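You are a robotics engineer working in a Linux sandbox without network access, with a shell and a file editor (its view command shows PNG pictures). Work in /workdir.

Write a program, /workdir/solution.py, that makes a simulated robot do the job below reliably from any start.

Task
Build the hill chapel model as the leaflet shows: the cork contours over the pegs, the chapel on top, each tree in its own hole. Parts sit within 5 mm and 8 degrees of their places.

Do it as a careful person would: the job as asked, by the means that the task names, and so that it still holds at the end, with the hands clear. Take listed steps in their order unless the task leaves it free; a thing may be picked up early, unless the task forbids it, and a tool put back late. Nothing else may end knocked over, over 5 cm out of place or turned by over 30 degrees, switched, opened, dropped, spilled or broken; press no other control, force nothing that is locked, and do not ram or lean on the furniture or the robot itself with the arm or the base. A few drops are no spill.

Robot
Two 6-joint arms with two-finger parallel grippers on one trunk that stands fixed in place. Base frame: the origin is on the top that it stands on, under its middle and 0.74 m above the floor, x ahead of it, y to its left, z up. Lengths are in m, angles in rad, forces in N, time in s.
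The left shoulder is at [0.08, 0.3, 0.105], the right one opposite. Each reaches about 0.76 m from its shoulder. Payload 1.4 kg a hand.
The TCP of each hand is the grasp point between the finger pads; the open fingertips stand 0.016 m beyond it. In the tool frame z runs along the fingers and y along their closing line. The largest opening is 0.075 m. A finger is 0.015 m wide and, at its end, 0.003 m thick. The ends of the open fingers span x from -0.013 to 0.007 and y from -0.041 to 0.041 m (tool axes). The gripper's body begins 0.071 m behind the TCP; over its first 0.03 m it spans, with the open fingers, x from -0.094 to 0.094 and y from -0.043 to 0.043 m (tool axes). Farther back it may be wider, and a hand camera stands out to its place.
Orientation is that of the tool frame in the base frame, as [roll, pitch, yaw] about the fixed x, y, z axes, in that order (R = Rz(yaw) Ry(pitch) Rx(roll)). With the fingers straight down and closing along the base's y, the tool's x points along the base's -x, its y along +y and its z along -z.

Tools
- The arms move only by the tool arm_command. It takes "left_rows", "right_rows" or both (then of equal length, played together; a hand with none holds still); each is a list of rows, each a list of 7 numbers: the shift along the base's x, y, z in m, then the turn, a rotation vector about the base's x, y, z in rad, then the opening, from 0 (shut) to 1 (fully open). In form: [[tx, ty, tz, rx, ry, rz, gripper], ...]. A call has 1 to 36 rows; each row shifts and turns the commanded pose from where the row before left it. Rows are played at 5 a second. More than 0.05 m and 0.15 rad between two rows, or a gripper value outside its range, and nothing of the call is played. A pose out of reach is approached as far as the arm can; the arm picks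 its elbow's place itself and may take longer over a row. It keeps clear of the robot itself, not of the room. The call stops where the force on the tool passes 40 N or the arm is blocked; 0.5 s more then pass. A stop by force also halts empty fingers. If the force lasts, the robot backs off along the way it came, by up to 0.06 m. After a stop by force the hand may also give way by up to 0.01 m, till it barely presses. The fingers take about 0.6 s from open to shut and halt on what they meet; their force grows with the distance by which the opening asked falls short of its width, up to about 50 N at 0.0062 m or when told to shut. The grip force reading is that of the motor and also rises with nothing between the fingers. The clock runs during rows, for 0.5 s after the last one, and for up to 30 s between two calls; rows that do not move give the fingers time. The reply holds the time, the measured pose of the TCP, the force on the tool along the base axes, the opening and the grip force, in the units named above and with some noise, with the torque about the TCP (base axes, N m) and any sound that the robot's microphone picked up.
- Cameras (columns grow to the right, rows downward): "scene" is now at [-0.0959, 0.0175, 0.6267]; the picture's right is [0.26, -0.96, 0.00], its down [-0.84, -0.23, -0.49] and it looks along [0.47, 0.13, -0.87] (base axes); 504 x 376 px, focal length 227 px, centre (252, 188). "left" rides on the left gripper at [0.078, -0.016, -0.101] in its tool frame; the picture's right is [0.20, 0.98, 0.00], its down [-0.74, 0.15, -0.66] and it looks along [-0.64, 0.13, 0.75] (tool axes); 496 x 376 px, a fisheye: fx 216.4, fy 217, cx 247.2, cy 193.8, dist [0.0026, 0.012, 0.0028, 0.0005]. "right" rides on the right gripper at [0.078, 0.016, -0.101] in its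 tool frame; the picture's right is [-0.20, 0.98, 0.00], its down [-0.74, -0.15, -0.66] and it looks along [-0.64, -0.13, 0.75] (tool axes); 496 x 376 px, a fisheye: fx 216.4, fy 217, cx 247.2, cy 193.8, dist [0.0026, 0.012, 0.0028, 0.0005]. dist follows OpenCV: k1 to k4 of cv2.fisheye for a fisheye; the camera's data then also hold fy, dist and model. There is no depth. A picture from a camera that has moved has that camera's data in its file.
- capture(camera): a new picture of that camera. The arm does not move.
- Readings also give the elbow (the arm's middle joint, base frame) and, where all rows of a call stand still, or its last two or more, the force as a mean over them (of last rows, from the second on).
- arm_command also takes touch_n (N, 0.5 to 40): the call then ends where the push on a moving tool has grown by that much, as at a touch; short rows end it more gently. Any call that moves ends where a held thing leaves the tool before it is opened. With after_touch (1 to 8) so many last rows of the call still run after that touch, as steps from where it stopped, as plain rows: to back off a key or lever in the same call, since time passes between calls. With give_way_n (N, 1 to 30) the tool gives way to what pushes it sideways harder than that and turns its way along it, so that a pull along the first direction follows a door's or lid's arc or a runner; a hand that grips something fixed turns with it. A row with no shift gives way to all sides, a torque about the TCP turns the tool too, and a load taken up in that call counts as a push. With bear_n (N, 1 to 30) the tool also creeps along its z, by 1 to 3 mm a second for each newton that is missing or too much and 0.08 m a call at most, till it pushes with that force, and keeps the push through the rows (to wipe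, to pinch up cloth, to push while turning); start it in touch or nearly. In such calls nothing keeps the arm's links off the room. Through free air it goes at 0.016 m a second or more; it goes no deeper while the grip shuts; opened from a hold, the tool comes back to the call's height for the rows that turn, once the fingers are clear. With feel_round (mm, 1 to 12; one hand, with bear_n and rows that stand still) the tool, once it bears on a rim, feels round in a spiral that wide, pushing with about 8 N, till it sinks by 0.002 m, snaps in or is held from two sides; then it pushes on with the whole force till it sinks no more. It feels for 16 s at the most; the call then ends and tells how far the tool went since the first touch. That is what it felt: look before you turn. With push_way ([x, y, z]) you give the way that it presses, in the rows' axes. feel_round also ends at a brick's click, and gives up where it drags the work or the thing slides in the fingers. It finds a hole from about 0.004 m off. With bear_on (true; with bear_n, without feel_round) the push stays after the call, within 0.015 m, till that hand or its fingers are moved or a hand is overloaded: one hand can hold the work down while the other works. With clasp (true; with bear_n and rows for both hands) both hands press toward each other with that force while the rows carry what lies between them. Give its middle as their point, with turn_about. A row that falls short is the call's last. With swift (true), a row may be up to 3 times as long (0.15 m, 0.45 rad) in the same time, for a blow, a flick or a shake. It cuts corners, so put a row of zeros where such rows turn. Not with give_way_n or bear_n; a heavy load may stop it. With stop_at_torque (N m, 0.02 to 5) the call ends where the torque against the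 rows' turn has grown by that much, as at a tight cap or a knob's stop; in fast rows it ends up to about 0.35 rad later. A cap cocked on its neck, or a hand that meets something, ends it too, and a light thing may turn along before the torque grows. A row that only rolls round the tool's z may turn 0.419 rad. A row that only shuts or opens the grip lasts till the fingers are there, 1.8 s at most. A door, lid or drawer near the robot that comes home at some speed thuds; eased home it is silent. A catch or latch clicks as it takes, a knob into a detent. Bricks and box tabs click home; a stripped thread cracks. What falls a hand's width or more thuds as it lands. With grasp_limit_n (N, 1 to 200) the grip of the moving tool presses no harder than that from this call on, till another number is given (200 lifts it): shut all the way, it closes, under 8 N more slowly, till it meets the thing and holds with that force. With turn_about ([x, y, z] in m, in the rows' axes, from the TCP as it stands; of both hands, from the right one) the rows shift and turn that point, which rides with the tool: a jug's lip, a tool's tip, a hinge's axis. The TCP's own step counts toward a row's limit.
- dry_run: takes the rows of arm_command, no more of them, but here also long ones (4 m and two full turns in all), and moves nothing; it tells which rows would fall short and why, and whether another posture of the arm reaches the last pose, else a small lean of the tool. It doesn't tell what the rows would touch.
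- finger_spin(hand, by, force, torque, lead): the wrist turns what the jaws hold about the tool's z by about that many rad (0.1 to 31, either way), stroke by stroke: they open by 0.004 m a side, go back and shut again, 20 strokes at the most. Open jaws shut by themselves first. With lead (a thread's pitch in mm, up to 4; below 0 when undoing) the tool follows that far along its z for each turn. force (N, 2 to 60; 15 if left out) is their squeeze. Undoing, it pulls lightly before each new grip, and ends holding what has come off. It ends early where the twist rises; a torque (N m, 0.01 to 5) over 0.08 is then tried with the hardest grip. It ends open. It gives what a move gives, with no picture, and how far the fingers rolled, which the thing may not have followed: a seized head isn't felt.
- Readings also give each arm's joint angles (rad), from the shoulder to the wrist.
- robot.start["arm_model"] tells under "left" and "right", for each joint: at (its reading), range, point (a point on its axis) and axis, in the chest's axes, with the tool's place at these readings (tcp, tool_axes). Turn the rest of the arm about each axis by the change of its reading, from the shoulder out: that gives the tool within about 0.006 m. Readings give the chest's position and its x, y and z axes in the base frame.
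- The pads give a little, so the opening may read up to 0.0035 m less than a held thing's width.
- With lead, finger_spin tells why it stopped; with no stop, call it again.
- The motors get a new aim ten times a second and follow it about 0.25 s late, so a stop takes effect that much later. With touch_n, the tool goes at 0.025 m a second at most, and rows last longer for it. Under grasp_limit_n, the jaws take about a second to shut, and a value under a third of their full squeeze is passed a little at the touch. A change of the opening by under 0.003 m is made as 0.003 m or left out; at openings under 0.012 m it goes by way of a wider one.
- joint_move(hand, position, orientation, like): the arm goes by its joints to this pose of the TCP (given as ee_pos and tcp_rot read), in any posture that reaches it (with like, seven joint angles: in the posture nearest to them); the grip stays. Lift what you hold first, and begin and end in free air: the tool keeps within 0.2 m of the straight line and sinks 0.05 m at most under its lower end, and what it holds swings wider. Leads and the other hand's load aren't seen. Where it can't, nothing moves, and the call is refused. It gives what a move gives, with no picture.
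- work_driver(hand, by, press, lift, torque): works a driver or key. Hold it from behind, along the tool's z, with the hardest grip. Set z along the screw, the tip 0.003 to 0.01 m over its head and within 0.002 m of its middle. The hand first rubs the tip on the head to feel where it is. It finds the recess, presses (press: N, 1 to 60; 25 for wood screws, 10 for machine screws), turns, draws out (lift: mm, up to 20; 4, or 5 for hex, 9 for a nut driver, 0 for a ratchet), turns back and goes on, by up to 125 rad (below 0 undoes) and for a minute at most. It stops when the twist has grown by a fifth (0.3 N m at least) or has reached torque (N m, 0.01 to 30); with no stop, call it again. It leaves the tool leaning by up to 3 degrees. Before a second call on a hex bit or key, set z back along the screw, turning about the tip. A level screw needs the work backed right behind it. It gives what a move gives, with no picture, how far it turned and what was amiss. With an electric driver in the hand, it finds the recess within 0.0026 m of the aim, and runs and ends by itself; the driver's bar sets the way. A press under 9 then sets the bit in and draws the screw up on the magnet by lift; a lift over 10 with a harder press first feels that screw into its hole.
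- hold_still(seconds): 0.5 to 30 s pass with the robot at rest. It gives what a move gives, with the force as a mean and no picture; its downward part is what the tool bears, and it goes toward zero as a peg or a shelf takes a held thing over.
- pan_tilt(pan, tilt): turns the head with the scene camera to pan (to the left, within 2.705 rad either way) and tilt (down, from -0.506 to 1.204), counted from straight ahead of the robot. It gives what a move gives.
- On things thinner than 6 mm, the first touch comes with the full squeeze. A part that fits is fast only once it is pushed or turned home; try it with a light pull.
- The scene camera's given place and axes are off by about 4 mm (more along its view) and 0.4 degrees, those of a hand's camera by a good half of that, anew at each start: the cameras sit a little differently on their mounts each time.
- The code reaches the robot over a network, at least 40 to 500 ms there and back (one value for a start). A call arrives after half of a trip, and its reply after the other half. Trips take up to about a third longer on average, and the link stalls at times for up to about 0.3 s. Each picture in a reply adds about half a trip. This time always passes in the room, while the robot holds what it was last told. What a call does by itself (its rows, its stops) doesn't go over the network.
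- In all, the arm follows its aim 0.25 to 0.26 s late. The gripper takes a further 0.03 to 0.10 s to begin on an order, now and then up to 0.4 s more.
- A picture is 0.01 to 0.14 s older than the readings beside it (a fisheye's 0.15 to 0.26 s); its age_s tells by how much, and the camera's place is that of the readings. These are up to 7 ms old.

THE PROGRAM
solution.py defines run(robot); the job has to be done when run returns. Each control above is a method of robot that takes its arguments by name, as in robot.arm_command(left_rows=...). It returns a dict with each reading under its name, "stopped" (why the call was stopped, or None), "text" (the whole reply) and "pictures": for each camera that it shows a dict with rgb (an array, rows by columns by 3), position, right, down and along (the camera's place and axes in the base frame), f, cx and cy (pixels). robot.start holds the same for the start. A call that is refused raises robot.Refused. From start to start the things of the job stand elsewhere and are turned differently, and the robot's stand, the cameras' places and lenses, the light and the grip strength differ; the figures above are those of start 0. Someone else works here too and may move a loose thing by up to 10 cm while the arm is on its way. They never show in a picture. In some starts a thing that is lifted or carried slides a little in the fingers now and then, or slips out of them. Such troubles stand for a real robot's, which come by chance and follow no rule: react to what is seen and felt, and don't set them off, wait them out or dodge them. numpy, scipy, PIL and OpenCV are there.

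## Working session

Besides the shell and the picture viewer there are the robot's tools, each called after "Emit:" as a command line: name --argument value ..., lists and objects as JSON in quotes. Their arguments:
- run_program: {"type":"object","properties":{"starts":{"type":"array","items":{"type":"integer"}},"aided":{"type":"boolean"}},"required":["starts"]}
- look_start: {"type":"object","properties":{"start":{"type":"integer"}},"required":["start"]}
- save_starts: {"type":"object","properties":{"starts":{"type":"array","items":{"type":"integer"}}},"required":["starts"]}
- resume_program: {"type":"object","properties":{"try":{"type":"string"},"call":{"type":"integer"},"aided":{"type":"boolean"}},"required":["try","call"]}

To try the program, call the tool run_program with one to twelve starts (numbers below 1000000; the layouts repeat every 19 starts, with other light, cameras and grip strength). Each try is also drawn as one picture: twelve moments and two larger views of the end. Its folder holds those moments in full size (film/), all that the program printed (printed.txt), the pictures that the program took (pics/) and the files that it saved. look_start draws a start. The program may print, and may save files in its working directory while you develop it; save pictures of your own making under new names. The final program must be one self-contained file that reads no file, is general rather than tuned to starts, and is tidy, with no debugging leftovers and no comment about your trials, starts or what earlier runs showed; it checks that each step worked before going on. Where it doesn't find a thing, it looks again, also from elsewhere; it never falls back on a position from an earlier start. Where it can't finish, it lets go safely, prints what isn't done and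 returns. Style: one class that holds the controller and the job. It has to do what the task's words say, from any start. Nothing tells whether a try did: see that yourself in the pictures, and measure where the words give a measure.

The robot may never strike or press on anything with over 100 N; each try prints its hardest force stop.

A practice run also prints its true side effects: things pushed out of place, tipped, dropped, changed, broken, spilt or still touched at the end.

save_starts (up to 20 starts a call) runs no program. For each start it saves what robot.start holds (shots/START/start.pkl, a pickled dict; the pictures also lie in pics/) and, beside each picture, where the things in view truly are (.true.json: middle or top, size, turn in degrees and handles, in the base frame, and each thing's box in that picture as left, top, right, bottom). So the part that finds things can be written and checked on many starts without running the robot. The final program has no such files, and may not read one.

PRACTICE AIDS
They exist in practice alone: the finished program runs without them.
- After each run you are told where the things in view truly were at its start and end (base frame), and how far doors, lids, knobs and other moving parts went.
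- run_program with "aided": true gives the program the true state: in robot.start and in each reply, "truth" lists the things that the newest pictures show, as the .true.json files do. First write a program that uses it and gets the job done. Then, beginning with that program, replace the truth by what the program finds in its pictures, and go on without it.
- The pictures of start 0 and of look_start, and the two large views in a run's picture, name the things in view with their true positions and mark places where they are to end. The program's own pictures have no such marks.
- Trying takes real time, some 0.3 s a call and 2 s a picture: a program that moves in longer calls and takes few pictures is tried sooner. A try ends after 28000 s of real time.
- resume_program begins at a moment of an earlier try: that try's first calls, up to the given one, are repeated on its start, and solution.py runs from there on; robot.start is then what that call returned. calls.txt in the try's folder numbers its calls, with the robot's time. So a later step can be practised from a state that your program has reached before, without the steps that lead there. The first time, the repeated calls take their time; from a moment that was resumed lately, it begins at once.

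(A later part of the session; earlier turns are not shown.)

View /workdir/v/c42.png

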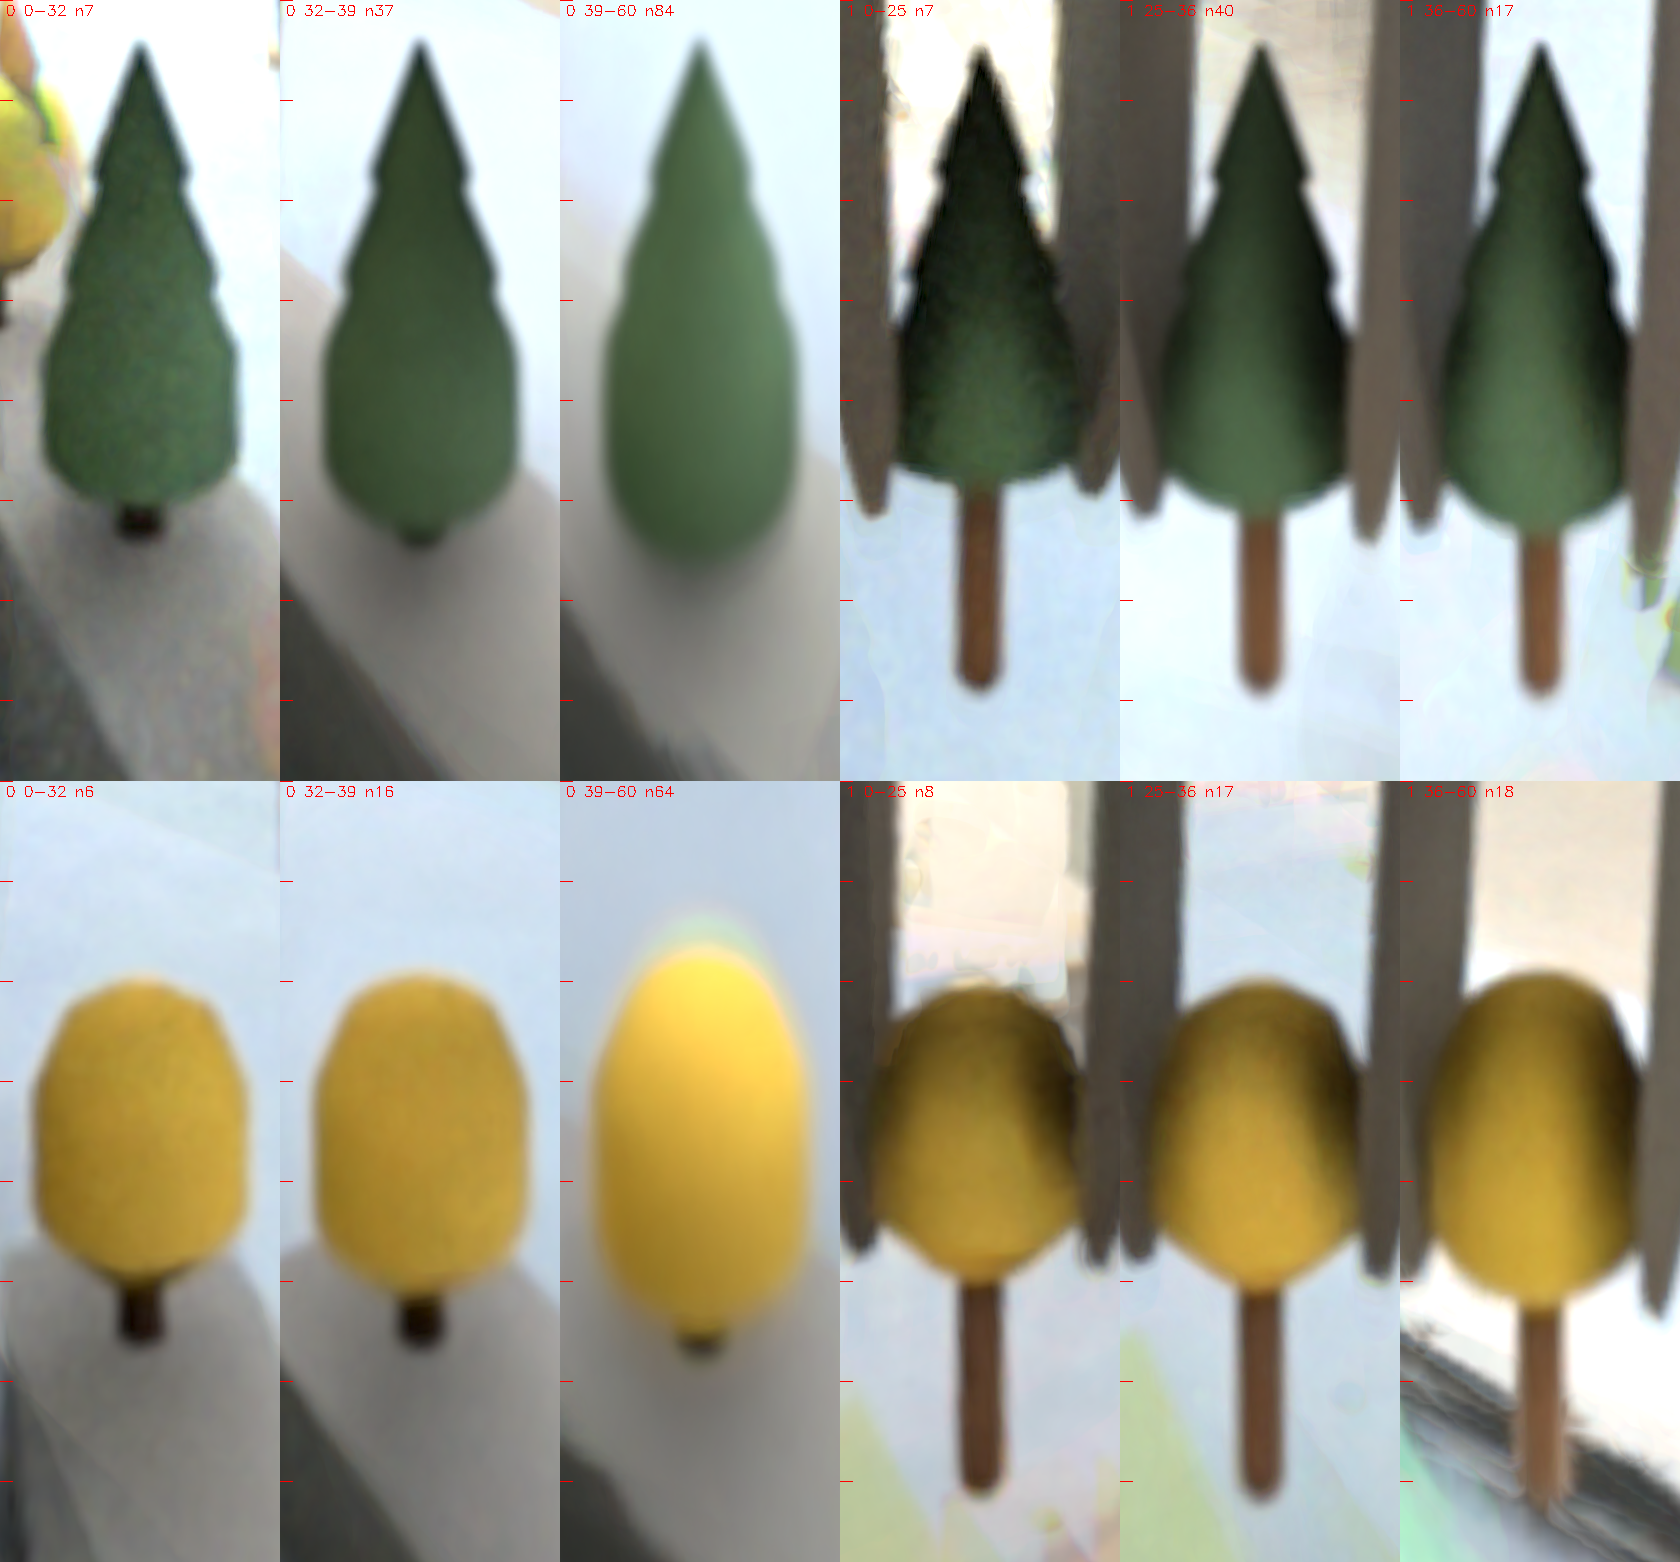

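```bash
cd /workdir/src; wc -l [a-f]_*.py; cat a_geom.py b_see.py
```

```text
   298 a_geom.py
   385 b_see.py
   142 c_parts.py
   252 d_class.py
   160 e_move.py
   257 e_plan.py
   375 f_job.py
  1869 total
"""Build the hill chapel model: contours over the pegs, the chapel on top, trees in their holes.

The edges of modelled shapes are matched in every picture, and one Kalman filter turns them into the
poses of all things and the errors of the arms and cameras. Each part is then planned, picked, lined
up by sight, pushed home and checked. Lengths are in m, angles in rad; poses are 4 x 4 matrices.
"""
from itertools import combinations, permutations, product, takewhile
from types import SimpleNamespace as Record

import cv2
import numpy as np
from scipy.spatial import ConvexHull
from scipy.spatial.transform import Rotation

# ---------------------------------------------------------------------------------- rigid motions

X, Y, Z = np.eye(3)
norm = np.linalg.norm


def unit(vectors):
    return vectors / norm(vectors, axis=-1, keepdims=True)


def cheapest(costs, count):
    """The flat indices of the lowest finite costs, count at most."""
    return np.argsort(costs, None)[:min(np.isfinite(costs).sum(), count)]


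def pose(rotation=np.eye(3), position=(0, 0, 0)):
    T = np.zeros(np.broadcast_shapes(np.shape(rotation)[:-2], np.shape(position)[:-1]) + (4, 4))
    T[..., :3, :3], T[..., :3, 3], T[..., 3, 3] = rotation, position, 1
    return T


def shift(x=0.0, y=0.0, z=0.0):
    return pose(position=np.stack(np.broadcast_arrays(x, y, z), -1))


def skew(v):
    return np.cross(np.eye(3), v)


def spin(axis, angle):
    """Turn(s) about a unit axis through the origin."""
    angle, K = np.asarray(angle, float)[..., None, None], skew(axis)
    return pose(np.eye(3) + np.sin(angle) * K + (1 - np.cos(angle)) * (K @ K))


def inverse(T):
    back = np.swapaxes(T[..., :3, :3], -1, -2)
    return pose(back, -(back @ T[..., :3, 3:])[..., 0])


def apply(T, points):
    return points @ np.swapaxes(T[..., :3, :3], -1, -2) + T[..., None, :3, 3]


def nudged(T, step):
    """T shifted by step[:3] and turned about its own origin by the rotation vector step[3:6]."""
    return pose(cv2.Rodrigues(np.asarray(step[3:6], float))[0] @ T[:3, :3], T[:3, 3] + step[:3])


def between(A, B):
    """The step with which nudged takes A to B."""
    return np.r_[B[:3, 3] - A[:3, 3], Rotation.from_matrix(B[:3, :3] @ A[:3, :3].T).as_rotvec()]


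def lever(axes, point):
    """Turns a step along the given axes about a point into a twist about the base's origin."""
    return np.block([[axes, skew(point) @ axes], [np.zeros((3, 3)), axes]])


# ------------------------------------------------------------------------------------------- arms

SIDES = {"left": 1, "right": -1}
JOINTS = [((0, 0, 0), Z), ((0.02, 0, 0.105), Y), ((0, 0, 0.264), Y), ((0.245, 0, 0.06), Y),
          ((0.074, 0, 0), Z), ((0, 0, 0), X)]
FLANGE = spin(Y, np.pi / 2) @ shift(0.044, 0, 0.1663)
LOWEST = np.array([-1.9, -0.35, 0.45, -1.52, -1.52, -2.04])
HIGHEST = np.array([1.9, 2.04, 3.04, 1.52, 1.52, 2.04])
MASSES = [(1, (0, 0, 0.132), 1.47), (2, (0.12, 0, 0.03), 0.98), (3, (0, 0, 0), 0.47),
          (4, (0, 0, 0), 0.4), (6, (-0.04, 0, -0.09), 0.7)]
FINGERS_DOWN = pose(np.diag([-1.0, 1.0, -1.0]))
FULL_OPENING = 0.075


def links(q):
    """Poses of the six links and of the tool in the frame of the arm's foot."""
    T, frames = np.eye(4), []
    for (offset, axis), angle in zip(JOINTS, np.moveaxis(q - [0, 0, np.pi / 2, 0, 0, 0], -1, 0)):
        T = T @ shift(*offset) @ spin(axis, angle)
        frames.append(T)
    return np.stack(frames + [T @ FLANGE], -3)


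def joint_angles(T):
    """Joint angles for tool poses in the foot's frame; too far a pose gives too straight an elbow."""
    wrist = T @ inverse(FLANGE)
    x, y, z = np.moveaxis(wrist[..., :3, 3], -1, 0)
    yaw = np.arctan2(y, x)
    M = spin(Z, -yaw) @ wrist
    pitch = np.arctan2(-M[..., 2, 0], M[..., 0, 0])
    out, up = np.hypot(x, y) - 0.02 - 0.074 * np.cos(pitch), z - 0.105 + 0.074 * np.sin(pitch)
    upper, fore, kink = 0.264, np.hypot(0.245, 0.06), np.arctan2(0.06, 0.245)
    bend = np.arccos(np.clip((out ** 2 + up ** 2 - upper ** 2 - fore ** 2) / (2 * upper * fore), -1, 1))
    shoulder = np.arctan2(out, up) - np.arctan2(fore * np.sin(bend), upper + fore * np.cos(bend))
    elbow = bend + kink
    return np.stack([yaw, shoulder, elbow, pitch - shoulder - elbow + np.pi / 2,
                     np.arcsin(np.clip(M[..., 1, 0], -1, 1)), np.arctan2(-M[..., 1, 2], M[..., 1, 1])], -1)


def leeway(q):
    """How far the joint nearest to its limit is from it."""
    return np.minimum(q - LOWEST, HIGHEST - q).min(-1)


def joint_twists(frames):
    axes = np.array([T[:3, :3] @ axis for T, (_, axis) in zip(frames, JOINTS)])
    return np.hstack([np.cross(frames[:6, :3, 3], axes), axes]).T


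def gravity_torques(q):
    frames = links(q)
    twists, torques = joint_twists(frames), np.zeros(6)
    for link, centre, mass in MASSES:
        rise = twists[2] + np.cross(twists[3:].T, apply(frames[link], np.array([centre])))[:, 2]
        torques[:link + 1] += 9.81 * mass * rise[:link + 1]
    return torques


def friction_lags(q):
    """How far each joint stays behind its aim; it grows with the load."""
    return np.array([4, 2, 4, 7, 6, 5.5]) / 1000 + 0.0013 * abs(gravity_torques(q))


# ----------------------------------------------------------------------------------------- shapes

# Colours of upward faces beside the table's: ln(red / green), ln(blue / green), ln(green).
COLOURS = {"table": (0, 0, 0), "felt": (-0.01, -0.36, 0), "wood": (0.37, -0.62, 0.15),
           "cork": (0.39, -0.55, 0.25), "white": (0.14, -0.19, 0.65), "stone": (0.13, -0.17, 0.5),
           "slate": (0.1, -0.1, -0.15), "copper": (-0.28, -0.23, 0.2), "spruce": (-0.18, -0.42, -0.35),
           "birch": (0.33, -1.05, 0.25), "bark": (0.3, -0.4, -0.4), "dark": (0.1, -0.12, -0.45),
           "grey": (0.1, -0.12, -0.1), "paper": (0.14, -0.17, 0.85), "floor": (0.14, -0.18, -0.1),
           "glass": (0.15, -0.2, -1)}


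def oblong(width, depth, z, x=0.0, y=0.0):
    return np.array([(-1, -1, 0), (1, -1, 0), (1, 1, 0), (-1, 1, 0)]) * (width / 2, depth / 2, 0) + (x, y, z)


def circle(radius, z, x=0.0, y=0.0, corners=16):
    angles = np.linspace(0, 2 * np.pi, corners, endpoint=False)
    return np.c_[x + radius * np.cos(angles), y + radius * np.sin(angles), np.full(corners, z)]


def along(starts, ends, counts):
    """So many evenly spread points on each segment, and the segment of each."""
    segment = np.repeat(np.arange(len(starts)), counts)
    share = (np.arange(len(segment)) - np.repeat(np.cumsum(counts) - counts, counts) + 0.5) / counts[segment]
    return starts[segment] + (ends - starts)[segment] * share[:, None], segment


def loft(rings, colour="dark", holes=(), smooth=False):
    """A convex piece that is spanned by rings of corners, less its holes."""
    rings = np.array(rings, float)
    corners = rings.reshape(-1, 3)
    planes = ConvexHull(corners).equations
    planes = planes[np.unique(planes.round(5), axis=0, return_index=True)[1]]
    starts, ends = [corners], [np.roll(rings, -1, 1).reshape(-1, 3)]
    if rings.shape[1] == 4:
        starts.append(rings[:-1].reshape(-1, 3))
        ends.append(rings[1:].reshape(-1, 3))
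    middle = (corners.min(0) + corners.max(0)) / 2
    return Record(rings=rings, planes=planes, walls=planes[abs(planes[:, 2]) < 0.9], colour=colour,
                  holes=holes, smooth=smooth, starts=np.vstack(starts), ends=np.vstack(ends),
                  middle=middle, radius=norm(corners - middle, axis=1).max())


def box(xs, ys, zs, colour="dark"):
    return loft([oblong(np.ptp(xs), np.ptp(ys), z, np.mean(xs), np.mean(ys)) for z in zs], colour)


def moved(piece, T):
    return loft(apply(T, piece.rings), piece.colour, [moved(hole, T) for hole in piece.holes], piece.smooth)


def peg(width, depth, bottom, top, x=0.0, taper=0.0028):
    return loft([oblong(width, depth, bottom, x), oblong(width, depth, top - taper, x),
                 oblong(width - 0.0032, depth - 0.0032, top, x)], "wood")


def shape(*pieces, slack=0.00025):
    """A rigid set of pieces. slack: how far its true edges may lie from these; None: don't match them."""
    corners = np.vstack([piece.rings.reshape(-1, 3) for piece in pieces])
    middle = (corners.min(0) + corners.max(0)) / 2
    radius = norm(corners - middle, axis=1).max()
    edged = [part for piece in pieces for part in (piece, *piece.holes)]
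    starts, ends = np.vstack([p.starts for p in edged]), np.vstack([p.ends for p in edged])
    counts = norm(ends - starts, axis=1) // np.clip(radius / 12, 0.004, 0.012)
    dots = np.vstack([corners, along(starts, ends, counts.astype(int))[0]])
    return Record(pieces=pieces, corners=corners, dots=dots, middle=middle, radius=radius, slack=slack)


LAYER, BOARD_TOP, PEG_TOP = 0.01, 0.03, 0.092
SQUARE_PEG, WIDE_PEG, WINDOW = -0.0225, 0.0255, (0.027, 0.032)
TREE_HOLES = {"largest": [("spruce", 0.139, -0.0248), ("birch", 0.0486, -0.0857)],
              "large": [("spruce", 0.1124, 0.0126), ("spruce", 0.0881, -0.0502), ("birch", -0.0183, -0.0614)]}
RACK_ROW = {"spruce 1": -0.094, "birch 1": -0.047, "spruce 2": 0.0, "spruce 3": 0.047, "birch 2": 0.094}
# Each outline is an ellipse (middle, size) whose radius is scaled by a Fourier series (in 1/1000).
OUTLINES = {
    "largest": ((0.04, -0.02), (0.221, 0.148), (1011.6, -21.4, 26.5, -4.2, 1.5, 26, 37.2, -8.8, 0.9, 20.8, -10.1, 0, 1.8)),
    "large": ((0.033, -0.013), (0.193, 0.124), (1023.1, -36, 16.9, -2.1, 2.2, 19.3, 29.8, -22.7, -1.2, 18.3, -8.4, -1.2, 1.3)),
    "medium": ((0.023, -0.007), (0.165, 0.1), (1033.5, -17.7, 0.9, -2.2, 0.7, 14.7, 22.9, -35.4, -0.9, 14.3, -6.2, -0.4, 0.4)),
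    "small": ((0.016, -0.003), (0.14, 0.078), (1053, -6.6, 0.6, -0.6, 0.1, 10.2, 15.5, -47, 0.1, 10.2, -4.5, 0.3, 0.3)),
    "smallest": ((0.013, 0.0), (0.12, 0.054), (1053.4, -25.4, 0.7, 1.3, 0.3, 2.8, 7.8, -56.4, -0.4, 8.7, -2.8, -0.2, 0.4))}
WINDOWED = list(OUTLINES)[:-1]


def contour_shape(name):
    middle, size, series = OUTLINES[name]
    angles = np.linspace(0, 2 * np.pi, 48, endpoint=False)
    waves = [np.ones(48)] + [wave(k * angles) for k in range(1, 7) for wave in (np.cos, np.sin)]
    outline = middle + np.c_[np.cos(angles), np.sin(angles)] * size * (np.dot(series, waves) / 2000)[:, None]
    cuts = [(0.0108, 0.0108, SQUARE_PEG), (0.0168, 0.0108, WIDE_PEG)] + [(*WINDOW, 0)] * (name in WINDOWED)
    holes = [loft([oblong(width, depth, z, x) for z in (0, LAYER)]) for width, depth, x in cuts]
    holes += [loft([circle(0.0028, z, x, y, 10) for z in (0, LAYER)]) for _, x, y in TREE_HOLES.get(name, [])]
    return shape(loft([np.c_[outline, np.full(48, z)] for z in (0, LAYER)], "cork", holes))


def tree_shape(kind, heights, radii):
    """Heights and radii of the crown in mm."""
    crown = [circle(radius / 990, z / 1000) for z, radius in zip(heights, radii)]
    trunk = [circle(0.0025, z) for z in (0, heights[0] / 2000, heights[0] / 1000 + 0.001)]
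    return shape(loft(crown, kind, smooth=True), loft(trunk, "bark", smooth=True))


def finger_shape(side):
    """Sections in mm: z, x of the back, x of the front, thickness."""
    sections = [(16, -4, 6, 2.9), (8, -11.8, 6.7, 3.9), (-2, -19.9, 6.6, 5.7), (-12, -26.3, 6.7, 7.4),
                (-24, -37, 6.8, 12.2), (-36, -52, 6.7, 17.4), (-48, -75, 7, 26), (-60, -94, 7, 26)]
    rings = np.array([[(back, 0, z), (front, 0, z), (front, side * thick, z), (back, side * thick * 0.8, z)]
                      for z, back, front, thick in sections]) / 1000
    return shape(loft(rings[:4]), loft(rings[3:6]), loft(rings[5:]), slack=0.0008)


def hand_shape(side):
    sides = (-0.016 * side - 0.017, -0.016 * side + 0.017)
    camera = [[(x, y, z) for x, z in ((0.091, -0.091), (0.105, -0.108), (0.08, -0.131), (0.066, -0.113))] for y in sides]
    return shape(box((-0.094, 0.008), (-0.044, 0.044), (-0.1, -0.06)), box((-0.08, -0.008), (-0.036, 0.036), (-0.2, -0.1)),
                 loft(camera), box((-0.01, 0.08), sides, (-0.145, -0.118)), slack=None)


SHAPES = {name: contour_shape(name) for name in OUTLINES}
SHAPES.update(
    baseboard=shape(loft([oblong(0.25, 0.176, z, 0.0378, -0.0182) for z in (0, BOARD_TOP)], "felt"),
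                    peg(0.01, 0.01, BOARD_TOP, PEG_TOP, SQUARE_PEG), peg(0.016, 0.01, BOARD_TOP, PEG_TOP, WIDE_PEG)),
    nave=shape(loft([oblong(0.064, 0.032, z) for z in (0, 0.026)], "stone"),
               loft([oblong(0.065, 0.034, 0.026), oblong(0.065, 0.0001, 0.044)], "slate"),
               *[loft([oblong(0.006, 0.0326, z, x) for z in (0.008, 0.021)], "glass") for x in (-0.022, -0.0073, 0.0073, 0.022)]),
    tower=shape(loft([oblong(0.0282, 0.0282, z) for z in (0, 0.058)], "white"), peg(0.01, 0.01, 0.058, 0.066, taper=0.0015),
                *[loft([oblong(*size, z) for z in (0.04, 0.052)], "glass") for size in ((0.006, 0.0286), (0.0286, 0.006))]),
    spire=shape(loft([oblong(0.0282, 0.0282, 0), oblong(0.0282, 0.0282, 0.0109), oblong(0.0017, 0.0017, 0.05)], "copper")),
    spruce=tree_shape("spruce", (24, 25.6, 28.7, 33.1, 42.3, 52.4, 58.4, 64.7), (4, 10.1, 10.2, 10.25, 7.9, 5.25, 3.3, 1.1)),
    birch=tree_shape("birch", (23.3, 25.2, 28.2, 33.6, 39.5, 44, 47.2, 49.1), (3.9, 8.4, 10.2, 10.7, 10.5, 9.05, 6.6, 2.9)),
    rack=shape(box((-0.1104, 0.1104), (-0.013, 0.013), (0, 0.02), "grey")),
    leaflet=shape(loft([oblong(0.424, 0.19, 0, 0, -0.003), oblong(0.424, 0.002, 0.265, 0, 0.052)], "paper"), slack=0.004))
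FINGERS = {side: finger_shape(side) for side in (1, -1)}
HANDS = {side: hand_shape(side) for side in (1, -1)}
LINK_SHAPES = [shape(box((-0.042, 0.058), (-0.045, 0.045), (0, 0.14)), slack=None),
               shape(box((-0.035, 0.035), (-0.04, 0.04), (0, 0.2)), box((-0.042, 0.042), (-0.052, 0.052), (0.17, 0.31)), slack=None),
               shape(box((0, 0.28), (-0.036, 0.036), (0.02, 0.095)), slack=None),
               shape(box((0, 0.105), (-0.036, 0.036), (-0.04, 0.07)), slack=None)]
STAND = shape(loft([circle(0.05, 0), circle(0.05, 0.02)]), loft([oblong(0.068, 0.068, 0), oblong(0.06, 0.06, 0.5, -0.11)]),
              *[box((0.02, 0.1), (y - 0.105, y + 0.105), (0, 0.004)) for y in (-0.3, 0.3)], slack=None)


def distance(body, points):
    """A lower bound of how far points in a shape's frame lie outside it."""
    nearest = np.full(points.shape[:-1], np.inf)
    for piece in body.pieces:
        outside = (points @ piece.planes[:, :3].T + piece.planes[:, 3]).max(-1)
        for hole in piece.holes:
            outside = np.maximum(outside, -(points @ hole.walls[:, :3].T + hole.walls[:, 3]).max(-1))
        nearest = np.minimum(nearest, outside)
    return nearest


def gap(a, poses_a, b, poses_b, enough):
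    """The gap between two shapes for each pair of their poses, up to enough."""
    relative = inverse(poses_b) @ poses_a
    gaps = np.full(len(relative), enough)
    near = np.flatnonzero(distance(b, apply(relative, a.middle[None])[:, 0]) < a.radius + enough)
< truncated lines 303-436 >
...eep], ranges[keep]
    motion = np.stack([project(pic, points + 1e-6 * axis) - pixels for axis in (X, Y, Z)], -1) * 1e6
    across = (motion @ (ends - starts)[segment, :, None])[:, ::-1, 0] * (-1, 1)
    across /= norm(across, axis=1, keepdims=True) + 1e-12
    beside = pixels + np.array([-2, -0.6, 0.6, 2])[:, None, None] * across
    colours = predict(pic, solids, rays(pic, beside.reshape(-1, 2)))[1].reshape(4, -1, 3) @ CONTRAST.T
    before, step, after = np.diff(colours, axis=0)
    strength, owner = norm(step, axis=1), np.array(owners, int)[segment]
    clean = (strength > 7) & (norm(before, axis=1) + norm(after, axis=1) < 0.6 * strength)
    slope = (across[:, None] @ motion)[:, 0]
    slack = np.array([solid.shape.slack for solid in targets])[owner]
    edges = dict(pixel=pixels, across=across, step=step, strength=strength, owner=owner, shading=SHADING * colours[..., 0].max(0),
                 twist=np.c_[slope, np.cross(points, slope)], noise=np.hypot(0.35, slack * pic.focal[0] / ranges))
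    return Record(**{key: values[clean] for key, values in edges.items()})


def seen_edges(pic, edges, reach):
    """How many pixels across from each expected edge point a like edge lies, and how clear it is."""
    if not len(reach):
        return np.zeros(0), np.zeros(0)
    offsets, row = np.arange(-reach.max() - 1.5, reach.max() + 1.6, 0.5), np.arange(len(reach))
    lines = edges.pixel[:, None] + offsets[:, None] * edges.across[:, None]
    sideways = edges.across[:, None, ::-1] * (1, -1)
    light = np.maximum(sum(lookup(pic.light, lines + k * sideways) for k in (-1, 0, 1)) / 3, 1e-4)
    profile = 255 * light ** (1 / GAMMA) @ CONTRAST.T
    steps, offsets = profile[:, 4:] - profile[:, :-4], offsets[2:-2]
    step, strength, shading = edges.step[:, None], edges.strength[:, None], edges.shading[:, None, None]
    shaded = step + np.clip(steps - step, -shading, shading) * X
    likeness = np.maximum((steps * step).sum(2) / strength, (steps * shaded).sum(2) / np.maximum(norm(shaded, axis=2), 0.5 * strength))
    quality = np.maximum(likeness, 0) ** 2 / (norm(steps, axis=2) + 1e-6)
    away = offsets[1:-1] / reach[:, None]
    peaks = (likeness[:, 1:-1] >= likeness[:, :-2]) & (likeness[:, 1:-1] > likeness[:, 2:]) & (abs(away) <= 1)
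    votes = peaks * np.minimum(quality[:, 1:-1], 0.8 * strength) * np.exp(-0.5 * away ** 2)
    best = votes.argmax(1) + 1
    quality = quality[row, best] * (votes.max(1) > 0)
    # Blur is symmetric in linear light, so the edge's place is refined there.
    steps = light[:, 4:] - light[:, :-4]
    rise = (steps @ (steps[row, best] / light[row, best + 2])[:, :, None])[..., 0]
    for _ in range(2):
        uphill = 1 * (rise[row, best + 1] > rise[row, best]) - (rise[row, best - 1] > rise[row, best])
        best = np.clip(best + uphill, 1, len(offsets) - 2)
    a, b, c = rise[row, best - 1], rise[row, best], rise[row, best + 1]
    found = offsets[best] + np.clip(0.25 * (a - c) / np.minimum(a - 2 * b + c, -1e-9), -0.5, 0.5)
    return found, np.minimum(quality / 12, 1) * (quality > np.maximum(2.5, 0.15 * edges.strength))


def robust_step(rows, errors, clarity, noise, reach, prior, start):
    """A Kalman step that ignores outliers; rows and errors were taken at the offset start.

    Gives the pull (prior @ pull is the new offset), the information and the errors that remain."""
    errors, step = errors + rows @ start, start
    for share in np.geomspace(0.5, 0.12, 6):
        outlier = (errors - rows @ step) / np.maximum(1.5 * noise, share * reach)
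        weights = clarity / ((1 + outlier ** 2) * np.maximum(noise, reach / 6)) ** 2
        information = rows.T @ (rows * weights[:, None])
        pull = np.linalg.solve(np.eye(len(prior)) + information @ prior, rows.T @ (weights * errors))
        step = prior @ pull
    return pull, information, errors - rows @ step


def agreement(edges, errors, clarity, count):
    """For each of count owners, how many of its edge points were found and how many were expected."""
    weight = np.minimum(edges.strength / 20, 1)
    found = (clarity > 0) & (abs(errors) < np.minimum(2 * edges.noise, 3))
    return np.bincount(edges.owner, weight * found, count), np.bincount(edges.owner, weight, count)


def fit_alone(body, T, sigmas, pics):
    """Fit one shape to pictures with known cameras: its pose and its edge points found and expected."""
    start, prior = T, np.diag(np.square(sigmas))
    for span in (2.0, 1.2, 0.7, 0.35, 0):
        parts = []
        for pic in pics:
            edges = expected_edges(pic, [Record(shape=body, T=T)], pic.blockers)
            rows = edges.twist @ lever(np.eye(3), T[:3, 3])
            reach = np.clip(span * norm(rows * sigmas, axis=1), 2, 24)
            edges.noise += 0.2
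            parts.append((rows, *seen_edges(pic, edges, reach), edges.noise, reach, edges.strength, edges.owner))
        rows, errors, clarity, noise, reach, strength, owner = map(np.concatenate, zip(*parts))
        pull, _, errors = robust_step(rows, errors, clarity, noise, reach, prior, between(start, T))
        T = nudged(start, prior @ pull)
    found, expected = agreement(Record(strength=strength, noise=noise, owner=owner), errors, clarity, 1)
    return T, found[0], expected[0]


# ---------------------------------------------------------------------------------- finding things

CELL = 0.004
GRID = np.stack(np.meshgrid(np.arange(0, 1.0, CELL), np.arange(-0.7, 0.9, CELL), indexing="ij"), -1)


def tones_of(rgb):
    red, green, blue = np.moveaxis(np.log(rgb + 2), -1, 0)
    return np.stack([red - green, blue - green, green], -1)


def lines_of(tones):
    return norm([cv2.Sobel(np.float32(tones), -1, *order) for order in ((0, 1), (1, 0))], axis=(0, 3))


def prepare_search(pic, known):
    """Note, at half size, the depths and colours that the known solids give, how the picture's colours
    differ from the table's, and the lines in it that nothing known explains."""
    pixels = np.stack(np.meshgrid(*map(np.arange, pic.rgb.shape[1::-1])), -1)[::2, ::2]
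    directions, tones = rays(pic, pixels), tones_of(cv2.GaussianBlur(pic.rgb, (0, 0), 0.7))
    depth, colours = predict(pic, known, directions.reshape(-1, 3))
    depth, colours = depth.reshape(pixels.shape[:2]), colours.reshape(directions.shape)
    near = np.isinf(depth) & in_frame(pic, pixels) & (norm(ground(pic.T[:3, 3], directions) - (0.35, 0.1, 0), axis=-1) < 0.5)
    bare = tones[::2, ::2][near if near.sum() > 200 else in_frame(pic, pixels)]
    blueness = bare[:, 1] - bare[:, 0]
    pic.tones = tones[::2, ::2] - np.median(bare[blueness >= np.percentile(blueness, 60)], 0)
    pic.backdrop = tones_of(colours) - tones_of(PAINT["table"])
    pic.depth = cv2.erode(np.float32(np.minimum(depth, 9)), np.ones((3, 3)))
    pic.lines = np.minimum(lines_of(pic.tones), 1) * (cv2.dilate(lines_of(pic.backdrop), np.ones((3, 3))) < 0.3)


def sampled(pics, images, points):
    """The mean of the pictures' half-size images at a 2D array of points; nearer views count more."""
    total, weights = 0, 1e-6
    for pic, image in zip(pics, images):
        pixels, ranges = project(pic, points), norm(points - pic.T[:3, 3], axis=-1)
        weight = (in_frame(pic, pixels) & (ranges < lookup(pic.depth, pixels / 2, cv2.INTER_NEAREST) + 0.003)) / ranges ** 2
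        total, weights = total + weight.T * lookup(image, pixels / 2, cv2.INTER_LINEAR).T, weights + weight.T
    return np.float32(total / weights).swapaxes(-1, -2)


def colour_maps(pics, colour, points):
    """How far the pictures show a colour at points, and how far what lies behind them."""
    def odds(tones, mean):
        return np.exp(-0.5 * (((tones - mean) / (abs(mean) * (0.2, 0.2, 0) + (0.045, 0.045, 0.4))) ** 2).sum(-1))

    pairs = [np.dstack([odds(pic.tones, np.subtract(COLOURS[colour], (0, 0, 0.15))), odds(pic.tones, pic.backdrop)]) for pic in pics]
    return sampled(pics, [pair / (pair.sum(2, keepdims=True) + 0.03) for pair in pairs], points)


def level(grid, z):
    return np.dstack([grid, np.broadcast_to(z, grid.shape[:2])])


def hull_of(cells):
    """The mask of the grid's cells inside the hull of a list of cells."""
    return cv2.fillConvexPoly(np.zeros(GRID.shape[:2], np.uint8), cv2.convexHull(np.int32(cells[:, ::-1])), 1) > 0


def grown(mask, margin):
    """A mask of the grid's cells widened by a margin, or narrowed by one below zero."""
    kernel = np.ones((2 * round(abs(margin) / CELL) + 1,) * 2)
    return (cv2.dilate if margin > 0 else cv2.erode)(np.uint8(mask), kernel) > 0


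def table_cells(pics):
    """The cells of the grid that lie on the table, and those of them that are seen to be bare."""
    bare = grown(colour_maps(pics, "floor", level(GRID, 0))[1] > 0.6, -0.008)
    _, patches, sizes, _ = cv2.connectedComponentsWithStats(np.uint8(bare))
    bare &= sizes[patches, cv2.CC_STAT_AREA] > 0.03 * bare.sum()
    return grown(hull_of(np.argwhere(bare)) if bare.any() else ~bare, 0.008), grown(bare, 0.008)


def cells_at(points):
    """The index of the grid's cells under points."""
    cells = np.clip(np.round((points[..., :2] - GRID[0, 0]) / CELL).astype(int), 0, np.array(GRID.shape[:2]) - 1)
    return cells[..., 0], cells[..., 1]


def by_colour(body):
    """A shape's pieces in groups of one colour, without the small ones."""
    return {colour: Record(pieces=[piece for piece in body.pieces if piece.colour == colour])
            for colour in sorted({piece.colour for piece in body.pieces} - {"wood", "bark", "glass"})}


def upright_poses(body, turns, pics, allowed, count):
    """The upright poses on allowed cells of the table whose level sections match the colours best."""
    crop = tuple(slice(max(cells.min() - int(body.radius / CELL), 0), cells.max() + int(body.radius / CELL))
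                 for cells in np.nonzero(allowed))
    grid, allowed = GRID[crop], allowed[crop]
    height, size = body.corners[:, 2].max(), int((norm(body.corners[:, :2], axis=1).max() + 0.016) / CELL)
    cells = np.stack(np.meshgrid(*[np.arange(-size, size + 1) * CELL] * 2, indexing="ij"), -1)
    shares = (0.9,) if height < 0.015 else (0.02, 0.08) if height > 0.2 else (0.15, 0.28, 0.45, 0.6)
    sections = []
    for z in height * np.array(shares):
        for colour, part in by_colour(body).items():
            outside = distance(part, level(cells, z))
            inside, ring = outside < 0.0005, (outside > 0.002) & (outside < 0.012)
            if inside.sum() > 6:
                kernel = (inside / inside.sum() - ring / ring.sum()).astype(np.float32)
                sections.append((np.subtract(*colour_maps(pics, colour, level(grid, z))), kernel))
    peaks = []
    for yaw in turns:
        warp = cv2.getRotationMatrix2D((size, size), np.degrees(yaw), 1)
        score = sum(cv2.filter2D(colours, -1, cv2.warpAffine(kernel, warp, kernel.shape), borderType=cv2.BORDER_CONSTANT)
                    for colours, kernel in sections) / len(sections)
        for cell in np.argwhere(allowed & (score > 0.2) & (score == cv2.dilate(score, np.ones((9, 9))))):
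            peaks.append((score[tuple(cell)], *grid[tuple(cell)], yaw))
    chosen = []
    for _, x, y, yaw in sorted(peaks, reverse=True):
        rivals = [other for u, v, other in chosen if np.hypot(x - u, y - v) < 0.6 * body.radius]
        if len(chosen) < count and len(rivals) < 3 and all(np.cos(yaw - other) < 0.93 for other in rivals):
            chosen.append((x, y, yaw))
    return [shift(x, y) @ spin(Z, yaw) for x, y, yaw in chosen]


def relief_of(solids):
    """The height of the solids over each cell of the grid."""
    eye = np.array([0.4, 0.1, 20])
    directions = unit(level(GRID, 0.03) - eye).reshape(-1, 3)
    return np.maximum(eye[2] + directions[:, 2] * cast(solids, eye, directions)[0], 0).reshape(GRID.shape[:2])


def dropped(poses, middle, points, relief):
    """The poses lowered onto a relief and tilted so that the middle comes to lie as low as points allow."""
    slopes = np.array(list(product(np.float32(np.linspace(-0.8, 0.8, 17)), repeat=2)))
    points, middles = apply(poses, points), apply(poses, middle[None])
    lifts, levers = np.float32(relief[cells_at(points)] - points[..., 2]), np.float32(points - middles)[..., :2]
    lifts = np.array([(lifts - levers @ slope).max(1) for slope in slopes])
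    best = (lifts + 0.002 * norm(slopes, axis=1)[:, None]).argmin(0)
    tilts = Rotation.from_rotvec(np.c_[np.arctan(slopes[best, ::-1]) * (1, -1), 0 * best]).as_matrix()
    return pose(tilts, middles[:, 0] + lifts[best, np.arange(len(best)), None] * Z) @ pose(position=-middles[:, 0]) @ poses


def insides(body):
    """Up to a hundred points that fill a shape."""
    cloud = np.random.default_rng(0).uniform(body.corners.min(0), body.corners.max(0), (500, 3))
    return cloud[distance(body, cloud) < 0][:100]


def novelty(body, poses, pics):
    """For each pose, how much better the shape explains the colours where it is than what is known without it."""
    cloud = insides(body)
    return sum(np.subtract(*colour_maps(pics, colour, apply(poses, cloud[distance(part, cloud) < 0]))).sum(1)
               for colour, part in by_colour(body).items()) / len(cloud)


def fallen_poses(body, rests, pics, relief, allowed, count):
    """The poses, resting on a relief over allowed cells, that match the colours and, for cork, the lines best."""
    def lines(points):
        return sampled(pics, [pic.lines for pic in pics], points) * ("cork" in by_colour(body))

    random, cloud, surface = np.random.default_rng(0), insides(body), level(GRID, relief + 0.008)
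    stain = sum(np.subtract(*colour_maps(pics, colour, surface)).clip(0) for colour in by_colour(body))
    stain += lines(surface) * (relief > BOARD_TOP + LAYER / 2)
    stain = cv2.GaussianBlur(stain, (0, 0), 0.3 * body.radius / CELL) * allowed
    peaks = cheapest(np.where((stain > 0.3 * stain.max()) & (stain == cv2.dilate(stain, np.ones((15, 15)))), -stain, np.inf), 3)
    if not len(peaks):
        return []
    places = GRID.reshape(-1, 2)[random.choice(peaks, 6000)] + random.normal(0, 0.3 * body.radius, (6000, 2))
    turns, rests = random.uniform(0, 2 * np.pi, 6000), rests[random.integers(len(rests), size=6000)]
    for spread in (0.2, 0.12, 0.06):
        poses = dropped(shift(*places.T) @ spin(Z, turns) @ rests, body.middle, np.vstack([body.dots[::2], cloud]), relief)
        scores = novelty(body, poses, pics) + 2 * (lines(apply(poses, body.dots[::2])).mean(1) - lines(apply(poses, cloud)).mean(1))
        marks, chosen = apply(poses, cloud[:8]), []
        for _ in range(count):
            chosen.append(scores.argmax())
            scores[norm(marks - marks[chosen[-1]], axis=2).mean(1) < 0.2 * body.radius] = -np.inf
        parents = np.repeat(chosen, 100)
        jitter = random.normal(0, spread, (len(parents), 3)) * (0.5 * body.radius, 0.5 * body.radius, 1)
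        places, turns, rests = places[parents] + jitter[:, :2], turns[parents] + jitter[:, 2], rests[parents]
    return list(poses[chosen])
```

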